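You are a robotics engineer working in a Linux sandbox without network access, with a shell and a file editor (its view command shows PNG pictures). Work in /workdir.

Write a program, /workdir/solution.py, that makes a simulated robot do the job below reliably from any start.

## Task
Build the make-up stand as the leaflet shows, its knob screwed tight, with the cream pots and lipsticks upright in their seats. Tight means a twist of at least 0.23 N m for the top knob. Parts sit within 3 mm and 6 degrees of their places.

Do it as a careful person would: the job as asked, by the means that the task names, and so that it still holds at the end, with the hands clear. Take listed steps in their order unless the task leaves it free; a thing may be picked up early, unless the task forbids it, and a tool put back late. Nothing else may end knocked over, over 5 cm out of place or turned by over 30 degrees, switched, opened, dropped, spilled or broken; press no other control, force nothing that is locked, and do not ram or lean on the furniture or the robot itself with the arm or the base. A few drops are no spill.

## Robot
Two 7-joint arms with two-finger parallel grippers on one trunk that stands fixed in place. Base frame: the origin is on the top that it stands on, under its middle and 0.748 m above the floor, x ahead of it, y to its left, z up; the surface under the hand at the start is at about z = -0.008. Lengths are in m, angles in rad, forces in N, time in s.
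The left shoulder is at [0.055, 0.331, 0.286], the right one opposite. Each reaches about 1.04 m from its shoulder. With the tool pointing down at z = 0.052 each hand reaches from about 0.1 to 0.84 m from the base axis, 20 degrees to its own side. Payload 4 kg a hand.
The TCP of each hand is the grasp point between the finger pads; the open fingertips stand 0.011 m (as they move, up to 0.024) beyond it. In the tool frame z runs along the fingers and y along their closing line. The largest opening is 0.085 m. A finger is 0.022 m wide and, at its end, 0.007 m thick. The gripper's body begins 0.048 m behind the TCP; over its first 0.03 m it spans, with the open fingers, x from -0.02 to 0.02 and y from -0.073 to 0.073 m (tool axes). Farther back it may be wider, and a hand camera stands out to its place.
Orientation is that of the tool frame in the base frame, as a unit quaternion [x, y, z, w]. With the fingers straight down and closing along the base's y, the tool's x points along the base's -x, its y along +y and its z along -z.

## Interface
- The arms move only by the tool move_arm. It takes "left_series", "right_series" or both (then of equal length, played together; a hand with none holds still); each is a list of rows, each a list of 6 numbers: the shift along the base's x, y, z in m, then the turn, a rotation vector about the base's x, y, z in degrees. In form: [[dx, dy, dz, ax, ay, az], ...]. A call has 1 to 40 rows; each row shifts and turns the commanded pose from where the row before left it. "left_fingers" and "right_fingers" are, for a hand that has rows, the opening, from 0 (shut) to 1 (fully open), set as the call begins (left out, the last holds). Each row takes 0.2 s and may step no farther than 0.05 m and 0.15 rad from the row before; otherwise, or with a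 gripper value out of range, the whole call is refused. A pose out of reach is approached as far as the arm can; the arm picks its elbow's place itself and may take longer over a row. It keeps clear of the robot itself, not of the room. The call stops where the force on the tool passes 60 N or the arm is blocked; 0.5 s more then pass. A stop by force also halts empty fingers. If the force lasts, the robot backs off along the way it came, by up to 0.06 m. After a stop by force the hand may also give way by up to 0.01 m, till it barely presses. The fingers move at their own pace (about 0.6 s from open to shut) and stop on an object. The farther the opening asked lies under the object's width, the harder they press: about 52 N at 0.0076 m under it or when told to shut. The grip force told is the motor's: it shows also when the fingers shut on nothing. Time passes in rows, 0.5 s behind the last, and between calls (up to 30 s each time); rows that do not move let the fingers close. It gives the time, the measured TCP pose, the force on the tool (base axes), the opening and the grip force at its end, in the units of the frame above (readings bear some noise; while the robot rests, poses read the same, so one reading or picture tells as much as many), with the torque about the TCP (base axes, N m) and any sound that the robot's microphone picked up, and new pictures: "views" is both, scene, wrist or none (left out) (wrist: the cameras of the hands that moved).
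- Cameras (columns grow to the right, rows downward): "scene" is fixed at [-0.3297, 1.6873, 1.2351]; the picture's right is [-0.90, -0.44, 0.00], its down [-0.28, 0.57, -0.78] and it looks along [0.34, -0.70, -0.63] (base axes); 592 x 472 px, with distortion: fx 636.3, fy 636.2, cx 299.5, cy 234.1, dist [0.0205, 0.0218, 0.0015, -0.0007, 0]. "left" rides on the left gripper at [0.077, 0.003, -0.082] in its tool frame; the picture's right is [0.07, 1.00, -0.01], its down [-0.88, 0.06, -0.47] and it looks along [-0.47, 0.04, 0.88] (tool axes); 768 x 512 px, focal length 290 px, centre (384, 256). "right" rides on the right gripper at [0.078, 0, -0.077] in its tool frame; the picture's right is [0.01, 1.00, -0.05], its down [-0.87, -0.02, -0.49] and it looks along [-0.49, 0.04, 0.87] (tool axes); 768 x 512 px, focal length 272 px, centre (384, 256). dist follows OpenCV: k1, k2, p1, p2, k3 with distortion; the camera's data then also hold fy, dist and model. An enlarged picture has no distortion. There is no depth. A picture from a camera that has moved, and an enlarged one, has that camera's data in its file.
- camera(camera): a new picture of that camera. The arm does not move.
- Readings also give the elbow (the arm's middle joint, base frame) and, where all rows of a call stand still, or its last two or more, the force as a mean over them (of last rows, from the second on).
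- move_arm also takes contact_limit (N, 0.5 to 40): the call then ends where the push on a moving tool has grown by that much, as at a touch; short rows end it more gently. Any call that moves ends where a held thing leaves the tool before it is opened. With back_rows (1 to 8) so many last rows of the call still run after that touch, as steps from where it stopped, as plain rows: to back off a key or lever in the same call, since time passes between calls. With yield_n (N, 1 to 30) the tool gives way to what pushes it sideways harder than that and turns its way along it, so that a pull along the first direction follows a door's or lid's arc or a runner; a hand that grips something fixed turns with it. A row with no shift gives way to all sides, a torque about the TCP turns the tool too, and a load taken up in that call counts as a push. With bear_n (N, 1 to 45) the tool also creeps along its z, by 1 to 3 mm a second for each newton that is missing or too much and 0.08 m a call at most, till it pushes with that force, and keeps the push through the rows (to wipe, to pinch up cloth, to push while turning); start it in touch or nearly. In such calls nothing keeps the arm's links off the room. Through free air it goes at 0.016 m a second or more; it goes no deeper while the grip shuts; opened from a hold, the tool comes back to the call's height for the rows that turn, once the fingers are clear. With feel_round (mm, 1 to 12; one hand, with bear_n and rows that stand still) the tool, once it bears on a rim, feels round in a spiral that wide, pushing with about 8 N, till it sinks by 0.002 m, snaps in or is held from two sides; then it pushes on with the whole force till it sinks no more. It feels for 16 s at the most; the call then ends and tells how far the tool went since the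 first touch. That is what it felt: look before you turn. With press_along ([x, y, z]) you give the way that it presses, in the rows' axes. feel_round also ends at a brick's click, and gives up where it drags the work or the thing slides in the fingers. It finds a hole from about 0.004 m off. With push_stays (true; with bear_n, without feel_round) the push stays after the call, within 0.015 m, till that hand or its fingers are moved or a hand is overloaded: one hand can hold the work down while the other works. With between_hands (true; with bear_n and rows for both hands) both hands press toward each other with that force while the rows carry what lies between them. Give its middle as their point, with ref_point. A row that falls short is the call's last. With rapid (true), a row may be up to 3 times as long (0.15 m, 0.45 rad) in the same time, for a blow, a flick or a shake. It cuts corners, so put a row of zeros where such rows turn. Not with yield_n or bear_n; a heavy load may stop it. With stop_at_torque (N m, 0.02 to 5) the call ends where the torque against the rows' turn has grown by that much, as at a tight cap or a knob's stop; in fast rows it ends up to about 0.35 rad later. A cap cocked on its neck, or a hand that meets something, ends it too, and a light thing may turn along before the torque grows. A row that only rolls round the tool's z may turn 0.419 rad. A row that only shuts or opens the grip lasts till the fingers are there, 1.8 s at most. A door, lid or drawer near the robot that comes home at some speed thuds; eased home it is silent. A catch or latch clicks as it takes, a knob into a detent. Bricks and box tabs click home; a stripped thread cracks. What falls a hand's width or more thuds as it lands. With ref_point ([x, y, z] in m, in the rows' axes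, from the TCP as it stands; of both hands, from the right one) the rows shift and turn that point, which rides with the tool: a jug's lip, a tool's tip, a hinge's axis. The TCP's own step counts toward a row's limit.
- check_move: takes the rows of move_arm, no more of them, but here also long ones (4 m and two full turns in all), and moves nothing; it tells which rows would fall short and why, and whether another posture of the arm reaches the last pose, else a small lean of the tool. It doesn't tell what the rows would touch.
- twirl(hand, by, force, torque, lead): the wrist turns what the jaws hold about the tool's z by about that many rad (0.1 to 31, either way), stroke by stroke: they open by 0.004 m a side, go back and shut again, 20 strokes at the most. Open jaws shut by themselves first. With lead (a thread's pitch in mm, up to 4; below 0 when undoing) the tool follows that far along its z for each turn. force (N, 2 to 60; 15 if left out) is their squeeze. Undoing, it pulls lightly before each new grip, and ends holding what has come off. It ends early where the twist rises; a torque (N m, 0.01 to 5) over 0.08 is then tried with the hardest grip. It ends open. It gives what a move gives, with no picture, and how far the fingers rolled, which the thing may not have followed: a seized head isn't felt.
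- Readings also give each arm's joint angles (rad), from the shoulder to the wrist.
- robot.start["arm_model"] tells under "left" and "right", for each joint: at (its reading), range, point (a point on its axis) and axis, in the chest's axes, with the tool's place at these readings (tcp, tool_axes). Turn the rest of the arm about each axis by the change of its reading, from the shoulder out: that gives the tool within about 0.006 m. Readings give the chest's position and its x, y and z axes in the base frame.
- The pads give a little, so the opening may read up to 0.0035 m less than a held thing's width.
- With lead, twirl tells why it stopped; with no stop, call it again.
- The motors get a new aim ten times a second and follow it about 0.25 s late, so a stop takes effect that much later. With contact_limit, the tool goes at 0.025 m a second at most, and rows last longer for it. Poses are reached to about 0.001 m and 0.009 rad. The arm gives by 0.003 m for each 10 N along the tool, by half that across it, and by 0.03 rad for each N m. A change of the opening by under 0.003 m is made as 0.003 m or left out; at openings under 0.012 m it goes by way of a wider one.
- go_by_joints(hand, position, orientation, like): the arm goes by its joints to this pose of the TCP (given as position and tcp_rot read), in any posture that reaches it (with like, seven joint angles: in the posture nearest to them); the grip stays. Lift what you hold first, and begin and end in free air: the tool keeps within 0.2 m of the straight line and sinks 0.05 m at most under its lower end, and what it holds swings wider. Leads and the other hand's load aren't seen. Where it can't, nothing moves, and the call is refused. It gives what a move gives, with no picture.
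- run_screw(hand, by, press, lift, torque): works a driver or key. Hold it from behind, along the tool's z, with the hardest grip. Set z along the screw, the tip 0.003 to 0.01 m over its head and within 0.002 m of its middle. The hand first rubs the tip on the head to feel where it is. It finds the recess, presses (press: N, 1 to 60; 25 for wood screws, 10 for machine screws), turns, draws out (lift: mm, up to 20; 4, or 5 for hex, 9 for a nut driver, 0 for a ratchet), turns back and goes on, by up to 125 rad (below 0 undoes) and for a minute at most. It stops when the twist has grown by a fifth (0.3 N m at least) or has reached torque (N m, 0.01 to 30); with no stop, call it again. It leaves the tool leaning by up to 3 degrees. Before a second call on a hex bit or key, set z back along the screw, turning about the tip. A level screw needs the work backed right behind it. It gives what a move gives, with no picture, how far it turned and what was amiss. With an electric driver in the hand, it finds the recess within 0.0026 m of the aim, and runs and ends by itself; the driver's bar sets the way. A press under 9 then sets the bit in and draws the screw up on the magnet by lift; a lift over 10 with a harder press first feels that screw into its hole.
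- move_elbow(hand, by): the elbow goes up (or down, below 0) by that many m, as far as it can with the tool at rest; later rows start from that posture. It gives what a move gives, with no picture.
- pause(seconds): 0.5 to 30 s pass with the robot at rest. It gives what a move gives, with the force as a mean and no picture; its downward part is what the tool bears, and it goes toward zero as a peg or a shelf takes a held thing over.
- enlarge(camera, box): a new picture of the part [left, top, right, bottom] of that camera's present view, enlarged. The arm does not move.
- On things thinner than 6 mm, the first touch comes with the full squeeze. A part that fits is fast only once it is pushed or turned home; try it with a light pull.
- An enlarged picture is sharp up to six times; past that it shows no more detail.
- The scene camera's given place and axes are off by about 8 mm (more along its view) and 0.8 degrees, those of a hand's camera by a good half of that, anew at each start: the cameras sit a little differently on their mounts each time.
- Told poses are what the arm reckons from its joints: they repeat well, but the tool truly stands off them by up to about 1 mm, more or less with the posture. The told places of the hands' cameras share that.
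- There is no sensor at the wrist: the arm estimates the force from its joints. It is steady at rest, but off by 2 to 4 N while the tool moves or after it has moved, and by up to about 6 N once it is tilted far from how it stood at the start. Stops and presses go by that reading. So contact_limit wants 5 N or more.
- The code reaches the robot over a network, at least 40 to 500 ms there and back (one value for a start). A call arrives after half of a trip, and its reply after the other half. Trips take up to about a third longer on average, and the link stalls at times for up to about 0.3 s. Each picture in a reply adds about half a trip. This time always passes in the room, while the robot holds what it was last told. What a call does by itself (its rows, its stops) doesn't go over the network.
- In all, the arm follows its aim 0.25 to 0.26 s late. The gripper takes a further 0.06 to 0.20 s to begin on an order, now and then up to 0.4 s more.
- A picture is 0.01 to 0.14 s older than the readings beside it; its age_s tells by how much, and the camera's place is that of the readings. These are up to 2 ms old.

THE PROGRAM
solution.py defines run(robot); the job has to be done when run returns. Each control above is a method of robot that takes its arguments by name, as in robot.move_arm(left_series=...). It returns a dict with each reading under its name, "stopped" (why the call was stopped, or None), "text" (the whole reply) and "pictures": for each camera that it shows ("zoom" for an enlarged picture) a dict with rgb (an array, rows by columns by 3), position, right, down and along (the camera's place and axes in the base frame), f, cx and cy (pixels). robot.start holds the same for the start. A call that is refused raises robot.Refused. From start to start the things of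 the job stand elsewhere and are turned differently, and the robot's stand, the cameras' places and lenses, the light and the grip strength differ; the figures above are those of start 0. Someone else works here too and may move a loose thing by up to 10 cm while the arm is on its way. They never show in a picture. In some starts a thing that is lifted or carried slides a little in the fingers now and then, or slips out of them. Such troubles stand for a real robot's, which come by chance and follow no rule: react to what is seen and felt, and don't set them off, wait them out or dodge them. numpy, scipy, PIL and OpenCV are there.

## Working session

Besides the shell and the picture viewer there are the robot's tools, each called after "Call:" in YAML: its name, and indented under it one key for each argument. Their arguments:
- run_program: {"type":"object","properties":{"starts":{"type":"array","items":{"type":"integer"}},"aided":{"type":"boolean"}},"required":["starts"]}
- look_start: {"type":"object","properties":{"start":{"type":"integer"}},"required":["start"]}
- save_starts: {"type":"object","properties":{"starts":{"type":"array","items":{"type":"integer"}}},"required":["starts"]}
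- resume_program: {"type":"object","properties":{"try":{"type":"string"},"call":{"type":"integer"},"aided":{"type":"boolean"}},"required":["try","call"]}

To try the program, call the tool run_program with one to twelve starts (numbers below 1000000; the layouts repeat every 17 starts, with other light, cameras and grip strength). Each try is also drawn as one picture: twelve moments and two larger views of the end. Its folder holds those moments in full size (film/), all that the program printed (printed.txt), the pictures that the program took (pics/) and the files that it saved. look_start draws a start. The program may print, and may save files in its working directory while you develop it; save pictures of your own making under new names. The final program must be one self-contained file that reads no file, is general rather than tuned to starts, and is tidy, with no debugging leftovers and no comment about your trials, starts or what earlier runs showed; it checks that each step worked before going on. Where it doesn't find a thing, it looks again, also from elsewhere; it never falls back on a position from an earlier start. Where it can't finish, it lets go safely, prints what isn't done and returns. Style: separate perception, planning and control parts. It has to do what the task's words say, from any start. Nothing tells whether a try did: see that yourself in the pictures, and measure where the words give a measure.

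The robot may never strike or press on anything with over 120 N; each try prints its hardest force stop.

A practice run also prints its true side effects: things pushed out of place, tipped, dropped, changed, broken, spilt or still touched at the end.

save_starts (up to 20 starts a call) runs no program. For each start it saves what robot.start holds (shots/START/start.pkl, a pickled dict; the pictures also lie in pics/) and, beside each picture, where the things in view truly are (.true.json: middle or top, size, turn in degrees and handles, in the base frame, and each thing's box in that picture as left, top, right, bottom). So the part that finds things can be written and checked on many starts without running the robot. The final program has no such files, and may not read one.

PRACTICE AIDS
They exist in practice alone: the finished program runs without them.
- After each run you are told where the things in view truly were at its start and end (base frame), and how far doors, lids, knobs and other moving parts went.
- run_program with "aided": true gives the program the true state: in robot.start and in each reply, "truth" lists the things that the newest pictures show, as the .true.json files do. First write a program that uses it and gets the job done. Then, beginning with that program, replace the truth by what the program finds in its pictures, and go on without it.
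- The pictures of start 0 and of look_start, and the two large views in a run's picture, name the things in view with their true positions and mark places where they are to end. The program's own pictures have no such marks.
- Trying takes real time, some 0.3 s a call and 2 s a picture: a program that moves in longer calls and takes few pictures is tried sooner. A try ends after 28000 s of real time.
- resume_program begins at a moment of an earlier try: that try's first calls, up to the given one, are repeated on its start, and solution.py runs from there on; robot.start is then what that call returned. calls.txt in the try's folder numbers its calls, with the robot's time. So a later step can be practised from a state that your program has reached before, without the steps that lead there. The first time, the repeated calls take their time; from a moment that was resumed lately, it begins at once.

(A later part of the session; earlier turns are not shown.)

```bash
cd /workdir && cat src/h_plan.py
```

```text
# =====================================================================================
# Planning: grasps, transfers, views and the building site
# =====================================================================================

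class Hold:
    """A way to grip a part: tool poses in its frame, one for each lean, that take the fingers down to a point.

    The point is given for the part at the pose rest. From there the fingers go on by plunge, perhaps to the table.
    """

    def __init__(self, lowest, yaw, width, leans, beyond=8 * MM, cost=0.0, rest=np.eye(4), plunge=0.0):
        leans = np.array(leans) * DEG
        self.width, self.opening, self.plunge = width, max(width + 0.008, 0.016), plunge
        self.costs = cost + leans ** 2
        pads = [pose(lowest + UP * (beyond * math.cos(lean) + 0.011 * abs(math.sin(lean))), tool_axes(yaw, lean)) for lean in leans]
        self.grasps = inverse(rest) @ pads @ pose(UP * (beyond - finger_reach(width)))

    def withdrawn(self, tool, thing, by):
        """A tool that grips a thing, drawn up in the plane of its pads till the fingertips are that far from it."""
        way = unit(UP - tool[:3, 1] * tool[2, 1])
        tips = apply(tool, [(side, 0, finger_reach(self.width)) for side in (-0.011, 0.011)])
        return shifted(tool, way * ((thing.corners @ way).max() - (tips @ way).min() + by))


def holds(thing, u):
    """The ways to grip a part."""
    kind, shape = thing.kind, thing.shape

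    def up_to(lean):
        return range(-lean, lean + 1, 10)

    def by_top(depth, lean, axes=UPRIGHT, **more):
        _, width, height = np.ptp(shape.corners @ axes.T, axis=0)
        return Hold(UP * max(height - depth * u, 4 * MM), 0, width, up_to(lean), rest=shape.resting(axes), **more)

    if kind == "foot":
        return [Hold(UP * (POST_TOP - 25) * u, 0, 2 * shape.solids[1].half[1], up_to(40))]
    if "tier" in kind:
        rim, lowest = shape.radius - TIER_WALL * u / 2, TIER_FLOOR * u + 3.5 * MM
        ways = [Hold(heading(turn * DEG) * rim + UP * lowest, (turn + side) * DEG, TIER_WALL * u, up_to(20), beyond=4 * MM, cost=1)
                for turn in (22.5, 67.5) for side in (-90, 90)]
        by_hub = Hold(UP * (HUB_TOP - 8.3) * u, 0, 2 * HUB_HALF * u, up_to(10), beyond=3 * MM)
        return ways + [by_hub] * (kind == "small tier")
    if "divider" in kind:
        usual = by_top(18 if kind == "long divider" else 16, 40, beyond=6 * MM)
        others = [by_top(16, 50, axes, cost=0.5) for axes in (ON_SIDE, ON_HEAD)] + [by_top(0, 50, ON_FACE, cost=0.5, plunge=3.7 * MM)]
    else:
        usual = by_top({"pot": 24, "knob": 17, "lipstick": 26, "sleeve": 18}[kind], 50, beyond=7 * MM)
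        others = [by_top(30, 50, axes, cost=0.5) for axes in (ON_SIDE, ON_HEAD)]
    return [usual] + others * thing.tipped


def viewing_poses(mount, point, leans, ranges, yaws=range(0, 360, 30)):
    """Tool poses that show a point in the part of the picture that the fingers leave free. Lean 0 looks straight down."""
    aside = 10 * DEG
    sight = np.array([-math.sin(aside), 0, math.cos(aside)])
    return np.array([pose(point, tool_axes(yaw * DEG, lean * DEG - aside)) @ pose(-mount[:3, 3] - distance * sight)
                     for yaw in yaws for lean in leans for distance in ranges])


Option = namedtuple("Option", "cost arm tool joints")
Transfer = namedtuple("Transfer", "cost arm thing hold grasp joints")
NO_TRANSFER = Transfer(np.inf, *[None] * 5)
HOVER = 0.07  # how far above a grip the hand stops to look
LOOKING_WIDTH = 0.014  # an opening at which the fingers hide little
STRADDLING_WIDTH, STRADDLING_WAY = 0.016, 0.035  # the opening at which, and the way by which, they go over a divider


def by_cost(choices):
    """Those of the choices that are possible, the cheapest first."""
    return sorted((choice for choice in choices if choice.cost < np.inf), key=lambda choice: choice.cost)


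def effort(joints, others):
    return 0.3 * np.abs(joints - others).max(-1)


class Planner:
    """Chooses arms, grasps and postures. One arm works at a time while the other rests out of its way."""

    def __init__(self, arms):
        self.arms = arms
        self.trunk = MAST + [(arm.kinematics.shoulder * [1, 1, 0], arm.kinematics.shoulder, 0.062) for arm in arms]

    def space(self, scene, but=None):
        return Space(scene.room, [thing for thing in scene.things() if thing is not but], self.trunk)

    def other(self, arm):
        return self.arms[arm is self.arms[0]]

    def reach(self, arm, space, balls, other_joints=None):
        other = self.other(arm)
        rods = arm_rods(other.kinematics, other.rest if other_joints is None else other_joints)
        return Reach(arm.kinematics, space.with_rods(rods), balls)

    def start_cost(self, arm, joints):
        """What it takes to get an arm to these postures, and the other one out of its way."""
        return effort(joints, arm.joints) + effort(self.other(arm).joints, self.other(arm).rest)

    def options(self, arm, space, tools, balls, rise=0.0, least=MM):
        """An option for each tool pose, of endless cost if the arm cannot take it."""
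        joints, costs = self.reach(arm, space, balls).postures(tools, rise, least)
        return [Option(cost, arm, *rest) for cost, *rest in zip(costs + self.start_cost(arm, joints), tools, joints)]

    def rests(self, arm, space):
        """Options for an arm to wait high up, drawn in and turned outward."""
        shoulder = arm.kinematics.shoulder
        sides = [(side * DEG, yaw * DEG) for side in range(-90, 91, 30) for yaw in (-90, 0, 90)]
        tools = np.array([pose(shoulder + heading(side) * 0.28 + UP * 0.17, tool_axes(side + yaw)) for side, yaw in sides])
        joints, costs = self.reach(arm, space, hand_balls(0.06), self.other(arm).joints).postures(tools, least=0.025)
        costs += [abs(side - math.copysign(1, shoulder[1])) + 0.1 * abs(yaw) for side, yaw in sides]
        return by_cost(Option(cost, arm, *rest) for cost, *rest in zip(costs, tools, joints))

    def looks(self, space, point, leans, ranges, arms):
        """Options to look at a point with an empty hand."""
        return by_cost(option for arm in arms for option in self.options(
            arm, space, viewing_poses(arm.mount, point, leans, ranges), hand_balls(LOOKING_WIDTH), least=0.025))

    def side_looks(self, scene, holder):
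        """Options for the other hand to look at a load along the line in which the fingers close on it."""
        arm, held = self.other(holder), holder.held
        space = self.space(scene).with_rods(arm_rods(holder.kinematics, holder.joints))
        screens, options = scene.near(held) + holder.outlook(holder.pose).screens[:1], []
        for option in self.looks(space, held.middle, (35, 50, 65), (0.25, 0.35, 0.45), [arm]):
            view = arm.outlook(option.tool)
            worth = abs(unit(held.middle - view.eye) @ holder.pose[:3, 1]) * in_sight(held.corners, view, screens).mean()
            options.append(option._replace(cost=option.cost + 6 * crowding(worth, 0.15, 0.9)))
        return by_cost(options)

    def overviews(self, scene, interest, visited, radius):
        """For each spot not yet visited that is within radius of one of interest, the options to look down on it."""
        spots = np.mgrid[0:0.9:0.05, -1:1.05:0.05].reshape(2, -1).T
        apart, away = (np.min([np.full(len(spots), np.inf)] + [norm(spots - point[:2]) for point in points], axis=0)
                       for points in (visited, interest))
        costs = away + sum(0.3 * norm(spots - point) for point in visited[-1:])
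        space, inside = self.space(scene), np.array([cv2.pointPolygonTest(scene.room.border, tuple(spot), True) for spot in spots])
        for index in sorted(np.flatnonzero((apart > 0.13) & (away < radius) & (inside > 0.13)), key=costs.__getitem__):
            arms = [arm for arm in self.arms if norm(spots[index] - arm.kinematics.shoulder[:2]) < 0.75]
            yield self.looks(space, np.r_[spots[index], scene.room.level], [0], [0.53, 0.44], [arm for arm in arms if not arm.load] or arms)

    def grips(self, arm, space, hold, frame, symmetry, rise):
        """Postures and costs for gripping a part at a pose, indexed by the hold's lean and by the part's like turns."""
        tools = frame @ like_turns(symmetry) @ hold.grasps[:, None]
        joints, costs = self.reach(arm, space, hand_balls(hold.opening)).postures(tools.reshape(-1, 4, 4), rise)
        slope = 2 * crowding(1 - np.abs(tools[..., 2, 1]), 0.1, 0.85)
        return joints.reshape(*tools.shape[:2], 7), costs.reshape(tools.shape[:2]) + slope

    def transfers(self, scene, things, goals, rise):
        """For each of the things, the best transfer to each of the goals."""
        table, placings = [[NO_TRANSFER] * len(goals) for _ in things], {}
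        for row, thing in zip(table, things):
            space, symmetry = self.space(scene, but=thing), thing.shape.symmetry
            for arm, hold in itertools.product(self.arms, holds(thing, scene.unit)):
                picks, pick_costs = self.grips(arm, space, hold, thing.pose, symmetry, HOVER)
                pick_costs = pick_costs + hold.costs[:, None] + self.start_cost(arm, picks)
                for column, goal in enumerate(goals if pick_costs.min() < np.inf else []):
                    key = arm, hold.grasps.tobytes(), column
                    if key not in placings:
                        placings[key] = self.grips(arm, space, hold, goal, symmetry, rise)
                    puts, put_costs = placings[key]
                    costs = pick_costs[:, :, None] + put_costs[:, None] + effort(picks[:, :, None], puts[:, None])
                    lean, turn, _ = np.unravel_index(costs.argmin(), costs.shape)
                    if costs.min() < row[column].cost:
                        grasp = like_turns(symmetry)[turn] @ hold.grasps[lean]
                        row[column] = Transfer(costs.min(), arm, thing, hold, grasp, picks[lean, turn])
        return table

    def pairings(self, scene, places):
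        """Loose parts matched to places of one step, as (transfer, place), the cheapest first."""
        things = scene.stock(places[0].kind)
        goals = [scene.goal(place) for place in places]
        table = self.transfers(scene, things, goals, max(places[0].entry + 0.03, HOVER))
        costs = np.reshape([[min(transfer.cost, 99) for transfer in row] for row in table], (len(things), len(places)))
        pairs = [(table[row][column], places[column]) for row, column in zip(*linear_sum_assignment(costs))]
        return sorted((pair for pair in pairs if pair[0].cost < np.inf), key=lambda pair: pair[0].cost)

    def free_spots(self, scene, radius, near):
        """Spots among the kit with bare table to a radius round them, the nearest to a point first."""
        level, space = scene.room.level, self.space(scene)
        spots = np.mgrid[0.16:0.66:0.03, -0.75:0.76:0.03, level:level + 1].reshape(3, -1).T
        ring = [0.6 * radius * heading(turn * 45 * DEG) for turn in range(8)]
        spots = spots[space.top_within(spots[:, None] + ring, 0.35 * radius + 0.03).max(1) < level + 0.004]
        away = norm(spots - scene.stand[:3, 3]) - radius
        spots = spots[(away > scene.shapes["large tier"].radius + 0.05) & (away < 0.4)]
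        awkward = np.min([np.abs(norm((spots - arm.kinematics.shoulder)[:, :2]) - 0.45) for arm in self.arms], axis=0)
        chosen = [near]
        for spot in spots[np.argsort(norm((spots - near)[:, :2]) + 2 * np.maximum(awkward - 0.08, 0))]:
            chosen += [spot] if all(norm(spot - other) > 0.08 for other in chosen) else []
        return chosen[1:13]

    def staging(self, scene, things, places=()):
        """A transfer of one of the things to a free spot, and that goal; or None.

        From there it can be taken to one of the places. Failing that, a tipped thing is set as upright as it can be.
        """
        for thing in things:
            without = scene.supposing(loose=[other for other in scene.loose if other is not thing])
            spots, makeshifts = self.free_spots(scene, thing.shape.radius, thing.middle), []
            for axes in [UPRIGHT] + [ON_SIDE, ON_FACE] * thing.tipped:
                yaws = range(0, 360 // (thing.shape.symmetry or 8) if axes is UPRIGHT else 360, 45)
                for spot in spots:
                    goals = [upright(*spot, yaw * DEG) @ thing.shape.resting(axes) for yaw in yaws]
                    moves = [move for move in zip(self.transfers(scene, [thing], goals, HOVER)[0], goals) if move[0].cost < np.inf]
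                    onward = self.transfers(without, [thing.at(goal) for _, goal in moves], [scene.goal(place) for place in places], HOVER)
                    costs = [move[0].cost + min((transfer.cost for transfer in row), default=0) for move, row in zip(moves, onward)]
                    if min(costs, default=np.inf) < np.inf:
                        return moves[np.argmin(costs)]
                    makeshifts += moves * thing.tipped
                if makeshifts:
                    return min(makeshifts, key=lambda move: move[0].cost)
        return None

    def screwing(self, scene):
        """Options for one hand to straddle a long divider and for the other to turn the knob, or None."""
        knob = scene.part_at(scene.knob_place)
        hold = holds(knob, scene.unit)[0]
        space, choices = self.space(scene.supposing(filled=[place for place in scene.filled if not place.proud])), []
        for turner in self.arms:
            tools = knob.pose @ like_turns(0) @ hold.grasps[hold.costs.argmin()]
            turning = by_cost(self.options(turner, space, tools, hand_balls(hold.opening), HOVER))
            if not turning or space.hand_clearance(tools, hand_balls(hold.opening)).min() < MM:
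                continue
            start = min(turning, key=lambda option: abs(option.joints[6]) + option.cost)
            axis = start.tool[:3, 3] + np.outer([0.05, 0.11, 0.17, 0.3], UP)
            swept = space.with_rods([(axis[0], axis[1], 0.08), (axis[2], axis[3], 0.125)])
            tools = np.array([scene.part_at(place).pose @ pose(np.array([30, 0, 33]) * scene.unit, tool_axes(side, lean * math.cos(side)))
                              @ pose(-0.017 * UP) for place in scene.filled if place.kind == "long divider"
                              for side in (0, math.pi) for lean in np.radians([40, 50, 60, 70])])
            holder = self.other(turner)
            joints, costs = self.reach(holder, swept, hand_balls(STRADDLING_WIDTH), start.joints).postures(
                tools @ pose(-STRADDLING_WAY * UP), 0.04)
            reached = holder.kinematics.follow(joints, tools)[1]
            choices += [(option.cost + start.cost, option, start) for option in by_cost(
                Option(cost, holder, *rest) for cost, *rest in zip(np.where(reached, costs, np.inf), tools, joints))]
        return min(choices, key=lambda choice: choice[0])[1:] if choices else None

    @staticmethod
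    def in_the_way(scene, stand):
        """The loose things that have to go before the stand can be built at a pose."""
        def gap_to(thing):
            return norm((thing.corners - stand[:3, 3])[:, :2]).min()

        radii = {"large tier": scene.shapes["foot"].radius, "foot": -1}
        return [thing for thing in scene.loose + scene.racks if
                gap_to(thing) < radii.get(thing.kind, scene.shapes["large tier"].radius) + 0.012]

    def extra_moves(self, scene, stand, most):
        """How many moves beyond the leaflet's it takes to build the stand at a pose, if fewer than most."""
        cleared = self.in_the_way(scene, stand)
        extra = len(cleared)
        scene = scene.supposing(stand=stand, filled=scene.steps[0],
                                loose=[thing for thing in scene.loose if thing not in cleared and thing.kind != "foot"])
        for places in scene.steps[1:]:
            kind, served = places[0].kind, [place for _, place in self.pairings(scene, places)]
            extra += (len(scene.stock(kind)) - len(served)) * (3 if "divider" in kind else 1.2)
            scene = scene.supposing(filled=scene.filled + places, loose=[thing for thing in scene.loose if thing.kind != kind])
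            if extra >= most or not all(self.grippable(scene, scene.part_at(place)) for place in places if place not in served) or \
                    (places[0].proud and not self.screwing(scene)):
                note("site fails at", kind, extra, len(served))  #dev
                return np.inf
        return extra

    def grippable(self, scene, thing):
        space = self.space(scene, but=thing)
        return any(self.grips(arm, space, hold, thing.pose, thing.shape.symmetry, HOVER)[1].min() < np.inf
                   for arm in self.arms for hold in holds(thing, scene.unit))

    def hindrances(self, scene, things):
        """The loose parts next to those of the things that cannot be gripped for such parts, the nearest first."""
        hemmed_in = [thing for thing in things if not self.grippable(scene, thing) and self.grippable(scene.supposing(loose=[]), thing)]
        return [other for thing in hemmed_in for other in sorted(scene.near(thing), key=lambda other: other.distance(thing.corners).min())
                if other in scene.loose]

    def site(self, scene, foot):
        """The pose at which to build the stand: where the foot is, unless another saves work."""
        def clutter(stand):
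            return sum(1 if thing.shape.radius < 0.025 else 99 for thing in self.in_the_way(scene, stand))

        best = foot.pose
        least = self.extra_moves(scene, best, 20) if clutter(best) < 20 else np.inf
        if least <= 1:
            return best
        level = scene.room.level
        spots = np.mgrid[0.24:0.55:0.02, -0.5:0.51:0.02, level:level + 1].reshape(3, -1).T
        spots = spots[self.space(scene.supposing(loose=[], racks=[])).top_within(spots, 0.09) < level + 0.004]
        strain = np.max([np.abs(norm((spots - arm.kinematics.shoulder)[:, :2]) - 0.46) for arm in self.arms], axis=0)
        ranks = np.array([clutter(pose(spot)) for spot in spots]) + 10 * strain + norm(spots - foot.pose[:3, 3])
        tried = []
        for spot in spots[[index for index in np.argsort(ranks) if ranks[index] < 20]]:
            if len(tried) >= 10 or any(norm(spot - other) < 0.05 for other in tried) or clutter(pose(spot)) + 1 >= least:
                continue
            tried.append(spot)
            cleared = self.in_the_way(scene, pose(spot))
            bare = scene.supposing(loose=[thing for thing in scene.loose if thing not in cleared])
            for stand in (upright(*spot, yaw * DEG) for yaw in (0, 45)):
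                if clutter(stand) + 1 < least and self.transfers(bare, [foot], [stand], HOVER)[0][0].cost < np.inf:
                    extra = 1 + self.extra_moves(scene, stand, min(least - 1, 20))
                    note("site", spot, yaw_of(stand), extra)  #dev
                    best, least = (stand, extra) if extra < least else (best, least)
        return best
```

```bash
cd /workdir && cat src/i_arm.py src/j_scout.py
```

```text
# =====================================================================================
# Control: one arm with its gripper and camera
# =====================================================================================

class Trouble(Exception):
    """A step did not go as planned."""


class NoRoute(Trouble):
    """No way is free for an arm."""


class Refusal(Trouble):
    """The robot has refused a call."""


class Dropped(Trouble):
    """A part has fallen, somewhere below where it was thought to be."""

    def __init__(self, thing, how):
        super().__init__(f"the {thing.kind} {how}")
        self.where = thing.middle


class Arm:
    """load is the thing that the hand holds, with its pose in the tool's frame, and hold is the way it is held."""

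    FULL_WIDTH = 0.085
    FREE_BOX = (166, 0, 602, 290)  # the part of the picture beyond the fingers

    def __init__(self, robot, name):
        start = robot.start
        self.robot, self.name = robot, name
        self.kinematics = Kinematics(start["arm_model"][name], pose(start["chest position"], np.array(start["chest axes"]).T))
        self.load = self.hold = self.palette = self.way_out = None
        self._read(start)
        self.rest = self.joints
        self.first_view = View(start["pictures"][name])
        self.mount, self.correction = inverse(self.pose) @ self.first_view.told, pose()

    def _read(self, reply):
        def reading(name):
            return reply[f"{self.name}_{name}"]

        self.pose = pose(reading("position"), Rotation.from_quat(reading("tcp_rot")).as_matrix())
        self.joints = self.kinematics.follow([reading("joint angles")], self.pose[None], 2)[0][0]
        self.width, self.squeeze, self.twist = reading("width"), reading("gripper_force"), reading("moment")[2]
        self.stopped = reply["stopped"]
        trace(self, reply)  #dev
        if self.load and (self.squeeze < 0.5 or self.width < max(self.hold.width - 4 * MM, MM)):
            lost, self.load = self.held, None
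            raise Dropped(lost, "slipped out of the fingers")

    @property
    def held(self):
        return self.load.at(self.pose @ self.load.pose)

    def balls(self):
        """The hand as it is now, with its load."""
        return np.vstack([hand_balls(self.width)] + ([thing_balls(self.load)] if self.load else []))

    def _order(self, control, **arguments):
        try:
            reply = control(**arguments)
        except self.robot.Refused as refusal:
            raise Refusal(f"the {self.name} arm refused to move: {refusal}") from None
        self._read(reply)

    def _rows(self, rows, opening=None, **limits):
        if opening is not None:
            limits[f"{self.name}_fingers"] = float(np.clip(opening / self.FULL_WIDTH, 0, 1))
        rows = np.array(rows) / np.repeat([1, DEG], 3)
        self._order(self.robot.move_arm, **{f"{self.name}_series": rows.tolist()}, **limits)

    def _rows_through(self, targets, step):
        rows = []
        for start, end in zip([self.pose, *targets], targets):
            count = max(math.ceil((gap(start, end) / [step, 0.12]).max()), 1)
            rows += [difference(end, start) / count] * count
        return rows

    def _check_arrival(self, target):
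        if self.stopped or (gap(self.pose, target) > [0.006, 0.04]).any():
            raise Trouble(f"the {self.name} arm did not get where it was sent: {self.stopped or 'out of reach'}")

    def move(self, *targets, opening=None):
        """Moves the tool in straight lines through the poses. It goes on if the load has only slid in the fingers."""
        self._rows(self._rows_through(targets, 0.025 if self.load else 0.04), opening)
        if "left the tool" in (self.stopped or ""):
            self._rows(self._rows_through(targets[-1:], 0.025))
        self._check_arrival(targets[-1])

    def rise_to(self, height, opening=None):
        """Goes straight up to a height, as far as the arm can."""
        self._rows(self._rows_through([raised(self.pose, max(height - self.pose[2, 3], 0))], 0.04), opening)

    def feel(self, target, force=8):
        """Moves towards a pose till the tool meets that much force. Returns how far it stopped short."""
        self._rows(self._rows_through([target], 0.02), contact_limit=force)
        return gap(self.pose, target)[0]

    def swing(self, joints):
        """Turns all joints evenly to a posture. Where the robot will not, the tool is led along the same way."""
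        legs = np.linspace(self.joints, joints, math.ceil((np.abs(joints - self.joints) / np.r_[[1.1] * 6, 3.3]).max() + 1e-9) + 1)
        for start, like in zip(legs, legs[1:]):
            way = self.kinematics.forward(np.linspace(start, like, 13)[1:])[0]
            try:
                self._order(self.robot.go_by_joints, hand=self.name, position=way[-1][:3, 3].tolist(), like=like.tolist(),
                            orientation=Rotation.from_matrix(way[-1][:3, :3]).as_quat().tolist())
            except Refusal:
                note("REFUSED", start, like)  #dev
                for part in np.split(way, 3):
                    self.move(*part)
            self._check_arrival(way[-1])

    def travel(self, route, target):
        """Goes up to the route, along it, and down to the target."""
        first, last = self.kinematics.forward(np.array([route[0], route[-1]]))[0]
        if gap(first, self.pose)[0] > 0.01:
            self.move(first)
        for before, joints in zip(route, route[1:]):
            if joints is not before:
                self.swing(joints)
        if gap(last, target)[0] > 0.01:
            self.move(target)

    def open_to(self, opening):
        self._rows([np.zeros(6)], opening)

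    def grip(self, width):
        """Grips a sturdy thing hard, and tells whether it has the expected width."""
        self.open_to(width - 0.008)
        return self.squeeze > 5 and -min(3.5 * MM, width - MM) < self.width - width < 2.5 * MM

    def grip_gently(self, width):
        """Shuts a little farther each time till the fingers just bear on a fragile thing, and tells whether they do."""
        for under in np.arange(0.8, 2.7, 0.33) * MM:
            if self.width < width + 2 * MM:
                self.open_to(width + 4 * MM)
            self.open_to(width - under)
            if self.squeeze >= 1.7:
                return True
        return False

    def roll(self, angle, step, sink=0.0, **limits):
        """Turns the upright tool clockwise, as seen from above, by step in each row."""
        count = max(math.ceil(abs(angle) / step - 1e-6), 1)
        self._rows([np.array([0, 0, -sink, 0, 0, -angle]) / count] * count, **limits)

    def room_to_roll(self):
        """How far the wrist can still turn the upright tool clockwise."""
        low, high = self.kinematics.limits[6]
        return self.joints[6] - low if self.kinematics.forward(self.joints[None])[2][0, 6, 2] > 0 else high - self.joints[6]

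    def inch_round(self, twist):
        """Turns on in small steps till two readings show the twist, and tells whether they did."""
        readings = 0
        for _ in range(min(14, int(self.room_to_roll() / 0.06) - 2)):
            self.roll(0.06, 0.03)
            readings += self.twist >= twist
            if readings == 2:
                return True
        return False

    def _view(self, picture, of_load=False):
        view = View(picture, self.correction, self.outlook(self.pose).screens[:1 if of_load else None])
        if self.palette:
            view.masks = self.palette.masks(view)
        return view

    def outlook(self, tool):
        """A view without a picture of its own, which tells what the camera would have before it at a tool pose."""
        view = copy.copy(self.first_view)
        view.camera = tool @ self.mount @ self.correction
        view.screens = [Thing("hand", hand_shape(self.width, MM), tool)]
        view.screens += [self.load.at(tool @ self.load.pose)] if self.load else []
        return view

    def look(self, points, margin=0.012, of_load=False):
        """An enlarged view of the points and of a margin round them."""
        outlook = self.outlook(self.pose)
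        pixels, border = outlook.project(points), margin / outlook.pixel_size(points.mean(0))
        low = np.clip(pixels.min(0) - border, 0, outlook.size - 64)
        high = np.clip(pixels.max(0) + border, low + 64, outlook.size)
        reply = self.robot.enlarge(camera=self.name, box=np.r_[low, high].astype(int).tolist())
        return self._view(reply["pictures"]["zoom"], of_load)

    def wide_view(self):
        return self._view(self.robot.camera(camera=self.name)["pictures"][self.name])

    def overview(self):
        """The whole picture, and an enlarged one of what lies beyond the fingers."""
        return [self.wide_view(), self._view(self.robot.enlarge(camera=self.name, box=list(self.FREE_BOX))["pictures"]["zoom"])]


# =====================================================================================
# Control: getting about and looking
# =====================================================================================

class Scout:
    """Moves the arms through free room, and keeps the scene up to date with what their cameras show."""

    def __init__(self, robot):
        self.arms = [Arm(robot, "left"), Arm(robot, "right")]
        self.planner = Planner(self.arms)
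        self.scene = None
        self.overviews = []  # (arm, view) since the present search began
        self.free = [point + 0.16 * heading(turn) for arm in self.arms for turn in np.arange(12) * 30 * DEG
                     for point in (arm.kinematics.shoulder, arm.pose[:3, 3])]

    @property
    def loads(self):
        return [arm.load for arm in self.arms if arm.load]

    def go(self, options, opening=None, make_way=True):
        """Takes the first of the options to which a route is free, and returns it. An empty hand takes the opening there."""
        for option in options[:12]:
            arm, other = option.arm, self.planner.other(option.arm)
            if make_way:
                self.rest(other)
            balls = arm.balls() if opening is None else np.vstack([arm.balls(), hand_balls(opening)])
            reach = self.planner.reach(arm, self.planner.space(self.scene), balls, other.joints)
            route = reach.route(arm.joints, option.joints, arm.rest)
            if route:
                arm.travel(route, option.tool)
                if opening is not None and not arm.load and abs(arm.width - opening) > 3 * MM:
                    arm.open_to(opening)
                return option
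            note("no route", arm.name, arm.joints, option.joints)  #dev
        raise NoRoute("no arm can get to where it is needed")

    def rest(self, arm):
        if np.abs(arm.joints - arm.rest).max() > 0.1:
            self.go([Option(0, arm, arm.kinematics.forward(arm.rest[None])[0][0], arm.rest)], make_way=False)
            arm.rest = arm.joints

    def shift(self, arm, shifts):
        """Moves the tool by the first of the shifts that is free, and tells whether there was one."""
        reach = self.planner.reach(arm, self.planner.space(self.scene), arm.balls(), self.planner.other(arm).joints)
        for shift in shifts:
            if reach.straight(arm.joints, shift, 0.01) is not None:
                arm.move(shifted(arm.pose, shift))
                return True
        return False

    def explore(self):
        """Maps the table, calibrates both cameras and finds all parts."""
        middle = np.mean([arm.pose[:3, 3] for arm in self.arms], axis=0)
        for arm in self.arms:
            arm.rise_to(0.44, LOOKING_WIDTH)
        self.overviews = [(arm, view) for arm in self.arms for view in arm.overview()]
        self._rebuild_scene(1.0, -0.005)
        discs, done = {}, 0
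        while True:
            for _, view in self.overviews[done:]:
                discs.update({disc.kind: (disc, scale) for disc, scale in discs_in(view, self.scene.room.level)
                              if view.enlarged or disc.kind not in discs})
            done = len(self.overviews)
            note("discs", [(kind, disc.pose[:3, 3], scale) for kind, (disc, scale) in discs.items()])  #dev
            if len(discs) == len(DISC_RADII) or not self._look_down([middle], 0.7):
                break
        for disc, _ in discs.values():
            self.scene.take_in(disc)
        tiers = [disc for disc in self.scene.loose if "tier" in disc.kind]
        if not tiers:
            raise Trouble("the tiers are nowhere to be seen")
        calibration = Calibration(np.median([scale for _, scale in discs.values()]))
        for arm in sorted(self.arms, key=lambda arm: -effort(arm.joints, arm.rest)):
            self._calibrate(arm, tiers, calibration)
        self._rebuild_scene(calibration.scale, calibration.level)
        self.search([middle], afresh=False)
        self.look_round(self.scene.loose)

    def _rebuild_scene(self, scale, level):
        """Begins the scene anew from the overviews, with the cameras as they are known now."""
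        room = Room(level, self.free)
        for arm in self.arms:
            views = [view for owner, view in self.overviews if owner is arm]
            arm.palette = Palette(list(zip(views[::2], views[1::2])), level)
            for view in views:
                view.camera, view.masks = view.told @ arm.correction, arm.palette.masks(view)
                room.carve(view)
        for start, _, radius in self.planner.trunk:
            room.explain(Solid(radius, 0, 0, pose(start)).corners)
        self.scene = Scene(room, scale)
        self._choose_rests()

    def _choose_rests(self):
        space = self.planner.space(self.scene)
        for arm in self.arms:
            arm.rest = next((option.joints for option in self.planner.rests(arm, space)), arm.rest)

    def _look_down(self, interest, radius):
        """Takes an overview from a new spot near those of interest, and tells whether there was one."""
        for options in self.planner.overviews(self.scene, interest, [view.eye[:2] for _, view in self.overviews], radius):
            try:
                arm = self.go(options[:3], LOOKING_WIDTH).arm
            except NoRoute:
                continue
            for view in arm.overview():
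                self.scene.room.carve(view)
                self.overviews.append((arm, view))
            return True
        return False

    def look_round(self, things):
        """Makes sure how much room there is next to the things."""
        self.overviews = []
        while self._look_down(list(self.scene.room.vantage_points(things)), 0.06):
            pass

    def _calibrate(self, arm, tiers, calibration):
        """Looks at a tier from several sides to learn how the camera sits on the hand."""
        space = self.planner.space(self.scene)
        tier, options = max(((tier, self.planner.looks(space, tier.middle, (-30, 0, 35), (0.19, 0.32), [arm])) for tier in tiers),
                            key=lambda choice: len(choice[1]))
        options = [options[index] for index in
                   calibration.most_telling([option.tool @ arm.mount for option in options], tier.middle, 7)]
        calibration.begin(arm.name, tier)

        def took_in(view):
            view.camera = view.told @ arm.correction
            expected = Thing(tier.kind, kit_shapes(calibration.scale)[tier.kind], calibration.targets[arm.name])
            starts = [each.at(raised(each.pose, up * MM)) for each in turned(expected, (-2, 0, 2)) for up in range(-14, 15, 7)]
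            fit = Fit(expected, [view], [0.01] * 3 + [0.03] * 3, start=slide(starts, view, (), 0.018).pose)
            shot("cal", view, expected, fit)  #dev
            if fit.quality > 0.7:
                calibration.add(arm.name, view, fit.pose)
                for each in self.arms:
                    each.correction = calibration.corrections.get(each.name, each.correction)
            return fit.quality > 0.7

        doubtful = []
        for option in sorted(options, key=lambda option: option.joints[6] * -np.sign(arm.joints[6])):
            with contextlib.suppress(NoRoute):
                self.go([option], LOOKING_WIDTH)
                view = arm.look(tier.at(calibration.targets[arm.name]).corners, 0.02)
                doubtful += [] if took_in(view) else [view]
        for view in doubtful:
            took_in(view)
        good = sum(sighting[0] == arm.name for sighting in calibration.sightings)
        note("calibrated", arm.name, good, calibration.misses, calibration.scale, calibration.level, difference(arm.correction, pose()) * 1e3)  #dev
        if good < 5 or calibration.misses[arm.name] > 2.5:
            raise Trouble(f"the views of the {arm.name} camera do not agree")

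    def search(self, near, afresh=True):
        """Finds the parts that are missing from the scene, looking near the given points first."""
        scene = self.scene
        if afresh:
            self.overviews = []
        survey = Survey(scene.shapes, scene.room.level, scene.missing(self.loads), scene.things())
        survey.single += [scene.part_at(place).at(scene.goal(place)) for place in scene.open_places()
                          if scene.filled and place.kind in survey.wanted]
        for _ in range(14 if afresh else 30):
            for _, view in self.overviews[len(survey.views):]:
                survey.add(view)
            aside, hints, lacking = survey.open_questions()
            hints = [hint for hint in hints if norm(np.array(near) - hint).min() < 0.6]
            note("search", len(survey.views), dict(lacking), len(aside), len(hints))  #dev
            if not (self._look_down(aside, 0.1) or self._look_down(hints, 0.1) or (lacking and self._look_down(near, 0.65))):
                break
        for thing in survey.parts(0.52):
            scene.take_in(scene.settled(thing))
            note("found", thing.kind, thing.middle, "yaw %.0f tilt %.1f" % (yaw_of(thing.pose) / DEG, tilt_of(thing.pose) / DEG), [round(q, 2) for q, t in survey.sightings if t is thing])  #dev
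        self.overviews = []

    def find_stand(self):
        """Finds from above where the stand is and how it is turned."""
        scene = self.scene
        anchors = scene.anchors(scene.knob_place)
        for distance in (0.3, 0.16, 0.16):
            top = apply(scene.stand, UP * scene.post.entry)
            options = self.planner.looks(self.planner.space(scene), top, [0], [distance], self.arms)
            arm = self.go(sorted(options, key=lambda option: bool(option.arm.load)), LOOKING_WIDTH).arm
            disc, others = scene.part_at(anchors[0]), scene.built(but=anchors[0])
            view = arm.wide_view()
            if is_gone(disc, view, others):
                shifts = np.mgrid[-0.1:0.1:6j, -0.1:0.1:6j, :1].reshape(3, -1).T
                moved = slide([disc.at(shifted(disc.pose, shift)) for shift in shifts], view, others, 0.02)
                scene.stand = moved.pose @ inverse(anchors[0].frame)
            elif distance < 0.2:
                break
        for anchor in anchors:
            if not scene.sight_stand(anchor, anchor, arm.look(scene.telling_corners(anchor)), range(-45, 45, 3)):
                raise Trouble("the stand is not to be seen")
```

```bash
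cd /workdir && cat src/k_handler.py src/l_job.py
```

```text
# =====================================================================================
# Control: picking up, putting down and screwing
# =====================================================================================

class Handler(Scout):
    """Handles parts, guided by the camera of the hand that does it."""

    # Where to try after each look if a part does not go in: mm across and along the fingers' closing line.
    NUDGES = [[(0, 0), (0, 0), (1, 0), (-1, 0)],
              [(0, 0), (0, 0.8), (0, -0.8), (2, 0), (-2, 0)],
              [(0, 0), (1.2, 0.8), (-1.2, -0.8), (1.2, -0.8), (-1.2, 0.8)]]
    TIGHT = 0.42  # N m; well above what is asked, as the reading is rough
    STROKE, PITCH = 4.8, 1.25  # of the wrist in rad, of the knob's thread in mm

    def _hover(self, options, height, opening=None, make_way=True):
        """Goes to a height above the first of the options that can be reached, and returns its tool pose."""
        tools = [raised(option.tool, height) for option in options[:12]]
        above = [option._replace(tool=tool, joints=option.arm.kinematics.follow([option.joints], tool[None], 6)[0][0])
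                 for option, tool in zip(options, tools)]
        return raised(self.go(above, opening, make_way).tool, -height)

    def _check_neighbours(self, arm, point):
        """Makes sure that the loose parts round a point are where they were."""
        view, scene = arm.wide_view(), self.scene
        gone = [thing for thing in scene.loose if norm(thing.middle - point) < 0.25 and is_gone(thing, view, scene.near(thing))]
        if gone:
            shot("gone", view, gone[0])  #dev
            scene.lose(gone)
            raise Trouble(f"a {gone[0].kind} is no longer where it was")

    def _views_of(self, arm, thing):
        """A close view of a thing below the hand, and before that one from aside if it may sit askew."""
        views, above = [], arm.pose
        if may_sit_askew(thing) and self.shift(arm, [above[:3, 1] * side + UP * up for up in (0, 0.05) for side in (0.06, -0.06)]):
            views.append(arm.look(thing.corners))
            arm.move(above)
        return views + [arm.look(thing.corners)]

    def _refind(self, thing, views, first):
        found = refound(self.scene.settled(thing) if first else thing, views, self.scene.near(thing), first)
        if not found:
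            self.scene.lose([thing])
            raise Trouble(f"the {thing.kind} is no longer where it was")
        thing.pose = self.scene.settled(found).pose

    def pick(self, transfer):
        _, arm, thing, hold, grasp, joints = transfer
        note("PICK", arm.name, thing.kind, thing.middle, "cost %.1f lean %.0f" % (transfer.cost, 180 - tilt_of(grasp) / DEG))  #dev
        self._hover([Option(0, arm, thing.pose @ grasp, joints)], HOVER, hold.opening)
        self._check_neighbours(arm, thing.middle)
        self._refind(thing, self._views_of(arm, thing), first=True)
        arm.move(hold.withdrawn(thing.pose @ grasp, thing, 0.01))
        self._refind(thing, [arm.look(thing.corners)], first=False)
        arm.move(hold.withdrawn(thing.pose @ grasp, thing, 0.003))
        if arm.feel(raised(thing.pose @ grasp, -hold.plunge)) > 3 * MM:
            raise Trouble(f"the fingers met something on their way to the {thing.kind}")
        load = thing.at(inverse(arm.pose) @ thing.pose)
        if not (arm.grip_gently if thing.kind == "pot" else arm.grip)(hold.width):
            arm.open_to(hold.opening)
            raise Trouble(f"the fingers did not get hold of the {thing.kind}")
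        self.scene.lose([thing])
        arm.load, arm.hold = load, hold
        arm.move(raised(arm.pose, 0.012), raised(arm.pose, 0.04))

    def _check_load(self, arm, may_slide=True, in_doubt=False):
        """Looks how the load sits in the fingers. It counts as having slid only if that fits clearly better.

        The hand's own camera sees a divider that is gripped by its faces only edge on, so there the other hand's has to tell.
        """
        held, others = arm.held, self.scene.near(arm.held)
        view = arm.look(held.corners, of_load=True)
        fit = steady_in_grip(held, view, others, arm.pose)
        if "divider" in held.kind and not arm.hold.plunge:
            side_view = may_slide and (in_doubt or fit.weakest < 0.5) and self._view_from_aside(arm)
            if side_view and (slid := slid_in_grip(held, side_view, others, arm.pose)).quality > 0.6:
                fit = steady_in_grip(held.at(slid.pose), view, others, arm.pose)
        elif may_slide and fit.weakest < 0.8:
            slid = slid_in_grip(held, view, others, arm.pose)
            if slid.quality > fit.quality - 0.02 and slid.quality + slid.weakest > fit.quality + fit.weakest + 0.2:
                note("SLID")  #dev
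                fit = slid
        if fit.quality > 0.3 or fit.count < 20:
            arm.load = held.at(inverse(arm.pose) @ fit.pose)

    def _view_from_aside(self, holder):
        """A close view of an arm's load from the other hand, or None if that cannot get one."""
        try:
            arm = self.go(self.planner.side_looks(self.scene, holder), LOOKING_WIDTH, make_way=False).arm
        except NoRoute:
            return None
        view = arm.look(holder.held.corners, 0.02)
        view.screens += holder.outlook(holder.pose).screens[:1]
        self.rest(arm)
        return view

    def _carry(self, arm, goal, symmetry, height):
        """Takes the load to a height above a goal, and returns the like turn in which it arrives."""
        tools = goal @ like_turns(symmetry) @ inverse(arm.load.pose)
        options = self.planner.options(arm, self.planner.space(self.scene), tools, hand_balls(arm.hold.opening), height, -3 * MM)
        return inverse(goal) @ self._hover(by_cost(options), height) @ arm.load.pose

    @staticmethod
    def _lower(arm, goal, entry):
        """Takes the load down to a goal, by feel from where it may meet something."""
        tool = goal @ inverse(arm.load.pose)
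        if arm.pose[2, 3] > tool[2, 3] + entry + 0.015:
            arm.move(raised(tool, entry + 0.012))
        arm.move(raised(tool, entry + 0.004))
        arm.feel(raised(tool, -MM))

    @staticmethod
    def release(arm):
        """Lets go of the load, lifts the fingers clear of it, and returns it."""
        thing, arm.load = arm.held, None
        arm.open_to(arm.hold.opening)
        arm.rise_to(arm.hold.withdrawn(arm.pose, thing, 0.02)[2, 3])
        return thing

    def set_down(self, arm, goal):
        """Stands the load on the table."""
        note("SET DOWN", arm.name, arm.load.kind, goal[:3, 3])  #dev
        goal = goal @ self._carry(arm, goal, arm.load.shape.symmetry, HOVER)
        self._check_load(arm)
        self._lower(arm, goal, 0.01)
        self._check_load(arm, may_slide="divider" not in arm.load.kind)
        if (gap(arm.held.pose, goal) > [5 * MM, 5 * DEG]).any():
            raise Trouble(f"something is in the way where the {arm.load.kind} was to stand")
        self.scene.take_in(self.release(arm))

    def _sight_stand(self, arm, place):
        """Finds the stand anew with the loaded hand above a place. A tier in the hand has to be held aside for that."""
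        scene, above = self.scene, arm.pose
        anchors = [scene.part_at(anchor) for anchor in scene.anchors(place)]
        if "tier" in place.kind:
            marks = [anchors[0].corners[::9], apply(scene.stand, np.outer(np.linspace(110, STUD_TOP, 9), UP) * scene.unit)]
            shifts = [heading(turn * DEG) * way for turn in range(0, 360, 30) for way in (0.1, 0.14, 0.18)]
            self.shift(arm, sorted(shifts, key=lambda shift: 3 * norm(shift) - sum(
                in_sight(points, arm.outlook(shifted(above, shift))).mean() for points in marks)))
            if place.kind == "large tier":
                self._check_neighbours(arm, scene.stand[:3, 3])
        for anchor in scene.anchors(place):
            if not scene.sight_stand(anchor, place, arm.look(scene.telling_corners(anchor))):
                raise Trouble(f"the {anchor.kind} is not where it was")
        if arm.pose is not above:
            arm.move(above)

    def _work_in(self, arm, place, goal, nudges):
        """Lowers the load at each of the nudges till it is down, or so deep that it will settle. Tells whether it is."""
        closing, entry, enough = arm.pose[:3, 1], place.entry, 2.5 * MM
        for across, along in nudges:
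            self._lower(arm, shifted(goal, (across * np.cross(closing, UP) + along * closing) * MM), entry)
            self._check_load(arm, may_slide=place.kind == "pot")
            entry = arm.held.pose[2, 3] - goal[2, 3]
            note("DOWN", place.kind, across, along, "off", (difference(arm.held.pose, goal) / np.repeat([MM, DEG], 3)).round(1))  #dev
            if entry < enough:
                return True
            enough = np.clip(0.3 * (place.entry - place.proud), 2.5 * MM, 8 * MM)
            arm.rise_to(arm.pose[2, 3] + 0.008)
        return False

    def insert(self, arm, place):
        """Puts the load into its place on the stand."""
        scene = self.scene
        note("INSERT", arm.name, place.kind, scene.places.index(place))  #dev
        turn = self._carry(arm, scene.goal(place), arm.load.shape.symmetry, place.entry + 0.03)
        height = arm.pose[2, 3]
        for attempt, nudges in enumerate(self.NUDGES):
            self._check_load(arm, in_doubt=attempt > 0)
            self._sight_stand(arm, place)
            goal = scene.goal(place) @ turn
            if self._work_in(arm, place, goal, nudges):
                break
            arm.rise_to(height)
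        else:
            raise Trouble(f"the {place.kind} does not go into its place")
        part = self.release(arm).at(goal)
        others = scene.near(part)
        scene.filled.append(place)
        found = as_left(part, self._views_of(arm, part), others)
        note("LEFT", place.kind, "off", (difference((found or part).pose, goal) / np.repeat([MM, DEG], 3)).round(1))  #dev
        if not found or not scene.sits_well(found, place):
            scene.filled.remove(place)
            if not found:
                raise Dropped(part, "did not stay in its place")
            scene.take_in(found)
            raise Trouble(f"the {place.kind} does not sit well")

    def _straddle(self, option):
        """Puts the fingers loosely round a long divider, which keeps the stand from turning."""
        scene, arm = self.scene, option.arm
        tier = scene.steps[1][0]
        tool = inverse(scene.stand) @ option.tool
        self.go([option._replace(tool=option.tool @ pose(-STRADDLING_WAY * UP))], STRADDLING_WIDTH)
        if not scene.sight_stand(tier, Place("hand", tool), arm.look(scene.telling_corners(tier))):
            raise Trouble("the large tier is not where it was")
        arm.move(scene.stand @ tool @ pose(-STRADDLING_WAY * UP))
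        arm.way_out = arm.pose
        if arm.feel(scene.stand @ tool) > 5 * MM:
            raise Trouble("the fingers met something on their way to hold the stand")
        arm.open_to(7.5 * MM)

    def tighten(self, place):
        """Screws the knob down with one hand while the other holds the stand."""
        scene, plan = self.scene, self.planner.screwing(self.scene)
        if not plan:
            raise NoRoute("the hands have no room to screw the knob down")
        holding, turning = plan
        arm, hold = turning.arm, holds(scene.part_at(place), scene.unit)[0]
        note("TIGHTEN", arm.name, holding.cost, turning.cost)  #dev
        self._straddle(holding)
        self._hover([turning], HOVER, hold.opening, make_way=False)
        axes, free_twists = turning.tool[:3, :3], []
        grip_height = hold.grasps[hold.costs.argmin()][2, 3]
        knob = self._sight_knob(arm, place)
        arm.move(hold.withdrawn(pose(knob + UP * grip_height, axes), scene.part_at(place).at(pose(knob)), 0.005))
        for _ in range(14):
            arm.roll(arm.room_to_roll() - self.STROKE - 0.5, 0.4)
            if arm.feel(pose(knob + UP * grip_height, tool_axes(yaw_of(arm.pose)))) > 3 * MM or not arm.grip(hold.width):
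                raise Trouble("the fingers did not get hold of the knob")
            sink = min(self.STROKE / (2 * math.pi) * self.PITCH * scene.unit, max(knob[2] - scene.part_at(place).pose[2, 3], 0))
            arm.roll(self.STROKE, 0.12, sink, stop_at_torque=0.3)
            free_twists += [] if arm.stopped else [arm.twist]
            tight = arm.stopped and arm.inch_round(np.median(free_twists or [0]) + self.TIGHT)
            arm.open_to(hold.opening)
            if tight:
                arm.rise_to(arm.pose[2, 3] + HOVER)
                if self._sight_knob(arm, place)[2] > scene.part_at(place).pose[2, 3] + 3 * MM:
                    raise Trouble("the knob binds before it is down")
                return
            knob = knob - UP * sink
        raise Trouble("the knob does not get tight")

    def _sight_knob(self, arm, place):
        """Where the knob is on its thread."""
        scene, tier = self.scene, self.scene.anchors(place)[0]
        if not scene.sight_stand(tier, place, arm.look(scene.telling_corners(tier)), range(-12, 7, 3)):
            raise Trouble("the small tier is not where it was")
        seated, others = scene.part_at(place), scene.built(but=place)
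        view = arm.look(seated.corners, 0.02)
        start = slide([seated.at(raised(seated.pose, up)) for up in np.arange(0, place.proud + 2 * MM, MM)], view, others, 0.5 * MM)
        fit = Fit(start, [view], [0.0005, 0.0005, 0.002, 0.003, 0.003, 0.003], others, 2 * MM, spacing=fine_spacing(start))
        shot("knob", view, seated, fit, others)  #dev
        if not bears_out(fit, seated, view, others, 0.35):
            scene.filled.remove(place)
            raise Dropped(seated, "has come off")
        return fit.pose[:3, 3]

    def back_off(self, arm):
        """Takes an arm out of whatever it was doing."""
        if arm.way_out is not None:
            way_out, arm.way_out = arm.way_out, None
            arm.open_to(STRADDLING_WIDTH)
            arm.move(way_out)
        elif not arm.load and arm.squeeze > 0.5:
            arm.open_to(arm.width + 0.01)


# =====================================================================================
# The job
# =====================================================================================

class Job:
    """Works through the leaflet. What comes next follows from the scene, so any step can be tried again."""

    MOST_TROUBLES = 30

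    def __init__(self, robot):
        self.handler = Handler(robot)
        self.planner = self.handler.planner
        self.explored = self.sited = self.tight = self.finished = False

    @property
    def scene(self):
        return self.handler.scene

    def run(self):
        troubles = 0
        while not self.finished and troubles < self.MOST_TROUBLES:
            try:
                self._advance()
            except Trouble as trouble:
                troubles += 1
                print(f"Trying again: {trouble}.")
                note("TROUBLE", trouble); keep("trouble%d" % troubles, self.handler)  #dev
                if isinstance(trouble, Dropped):
                    self.scene.last_seen += [trouble.where]
                    self.scene.stand_sure = False
        if not self.finished:
            self._give_up()

    def _advance(self):
        handler, scene = self.handler, self.scene
        for arm in handler.arms:
            handler.back_off(arm)
        if not self.explored:
            handler.explore()
            self.explored = True
            keep("scene", handler)  #dev
        elif len(scene.filled) == 1 and not scene.stand_sure:
            scene.lose(scene.built())
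            scene.filled, self.sited = [], False
        elif scene.filled and not scene.stand_sure:
            handler.find_stand()
        elif scene.missing(handler.loads):
            handler.search(scene.last_seen)
            if scene.missing(handler.loads):
                raise Trouble(f"a {next(iter(scene.missing(handler.loads)))} is nowhere to be seen")
        elif handler.loads:
            self._put_away(next(arm for arm in handler.arms if arm.load))
        elif len(scene.filled) < 2 and self._prepare_site():
            return
        elif scene.knob_place in scene.filled and not self.tight:
            handler.tighten(scene.knob_place)
            self.tight, scene.stand_sure = True, False
        elif scene.open_places():
            self._fill(scene.open_places())
        else:
            for arm in handler.arms:
                handler.rest(arm)
            self.finished = True

    def _prepare_site(self):
        """Does the next thing that is needed for the foot to stand ready and clear, and tells whether there was one."""
        scene = self.scene
        if not self.sited:
            scene.stand, self.sited = self.planner.site(scene, scene.stock("foot")[0]), True
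            note("SITE", scene.stand[:3, 3], yaw_of(scene.stand))  #dev
        clutter = [thing for thing in self.planner.in_the_way(scene, scene.stand) if thing in scene.loose]
        if clutter:
            self._set_aside(clutter)
        elif not scene.filled:
            foot = scene.stock("foot")[0]
            if foot.pose is not scene.stand:
                self.sited = False
                self._move(self.planner.transfers(scene, [foot], [scene.stand], HOVER)[0][0], scene.stand)
            scene.lose(scene.stock("foot"))
            scene.filled.append(scene.places[0])
            self.sited = True
            self.handler.find_stand()
        else:
            return False
        return True

    def _move(self, transfer, goal):
        if transfer is NO_TRANSFER:
            raise NoRoute("no hand can move the part")
        self.handler.pick(transfer)
        self.handler.set_down(transfer.arm, goal)

    def _set_aside(self, things, places=()):
        """Moves one of the things to a free spot, from which it can be taken to one of the places."""
        scene, planner = self.scene, self.planner
        move = planner.staging(scene, things, places) or \
            planner.staging(scene, planner.hindrances(scene, things + [scene.part_at(place) for place in places]))
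        if not move:
            self.handler.look_round(things)
            raise NoRoute(f"no hand has room to move the {things[0].kind}")
        self._move(*move)

    def _fill(self, places):
        pairs = self.planner.pairings(self.scene, places)
        if pairs:
            transfer, place = pairs[0]
            self.handler.pick(transfer)
            self.handler.insert(transfer.arm, place)
        else:
            self._set_aside(self.scene.stock(places[0].kind), places)

    def _put_away(self, arm):
        """Frees a hand of a part that could not be built in."""
        spots = self.planner.free_spots(self.scene, arm.load.shape.radius, arm.pose[:3, 3])
        for spot, yaw in itertools.product(spots, range(0, 180, 45)):
            with contextlib.suppress(NoRoute):
                return self.handler.set_down(arm, upright(*spot, yaw * DEG))
        raise NoRoute(f"there is no room to put the {arm.load.kind} down")

    def _give_up(self):
        for arm in self.handler.arms:
            with contextlib.suppress(Trouble):
                self.handler.back_off(arm)
                if arm.load:
                    arm.feel(raised(arm.pose, self.scene.room.level - arm.held.corners[:, 2].min()))
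                    self.handler.release(arm)
        for arm in self.handler.arms:
            with contextlib.suppress(Trouble):
                self.handler.rest(arm)
        undone = Counter(place.kind for place in self.scene.places if place not in self.scene.filled)
        print("Not done:", ", ".join([f"{count} x {kind}" for kind, count in undone.items()] + ["tightening the knob"] * (not self.tight)))


def run(robot):
    Job(robot).run()
```

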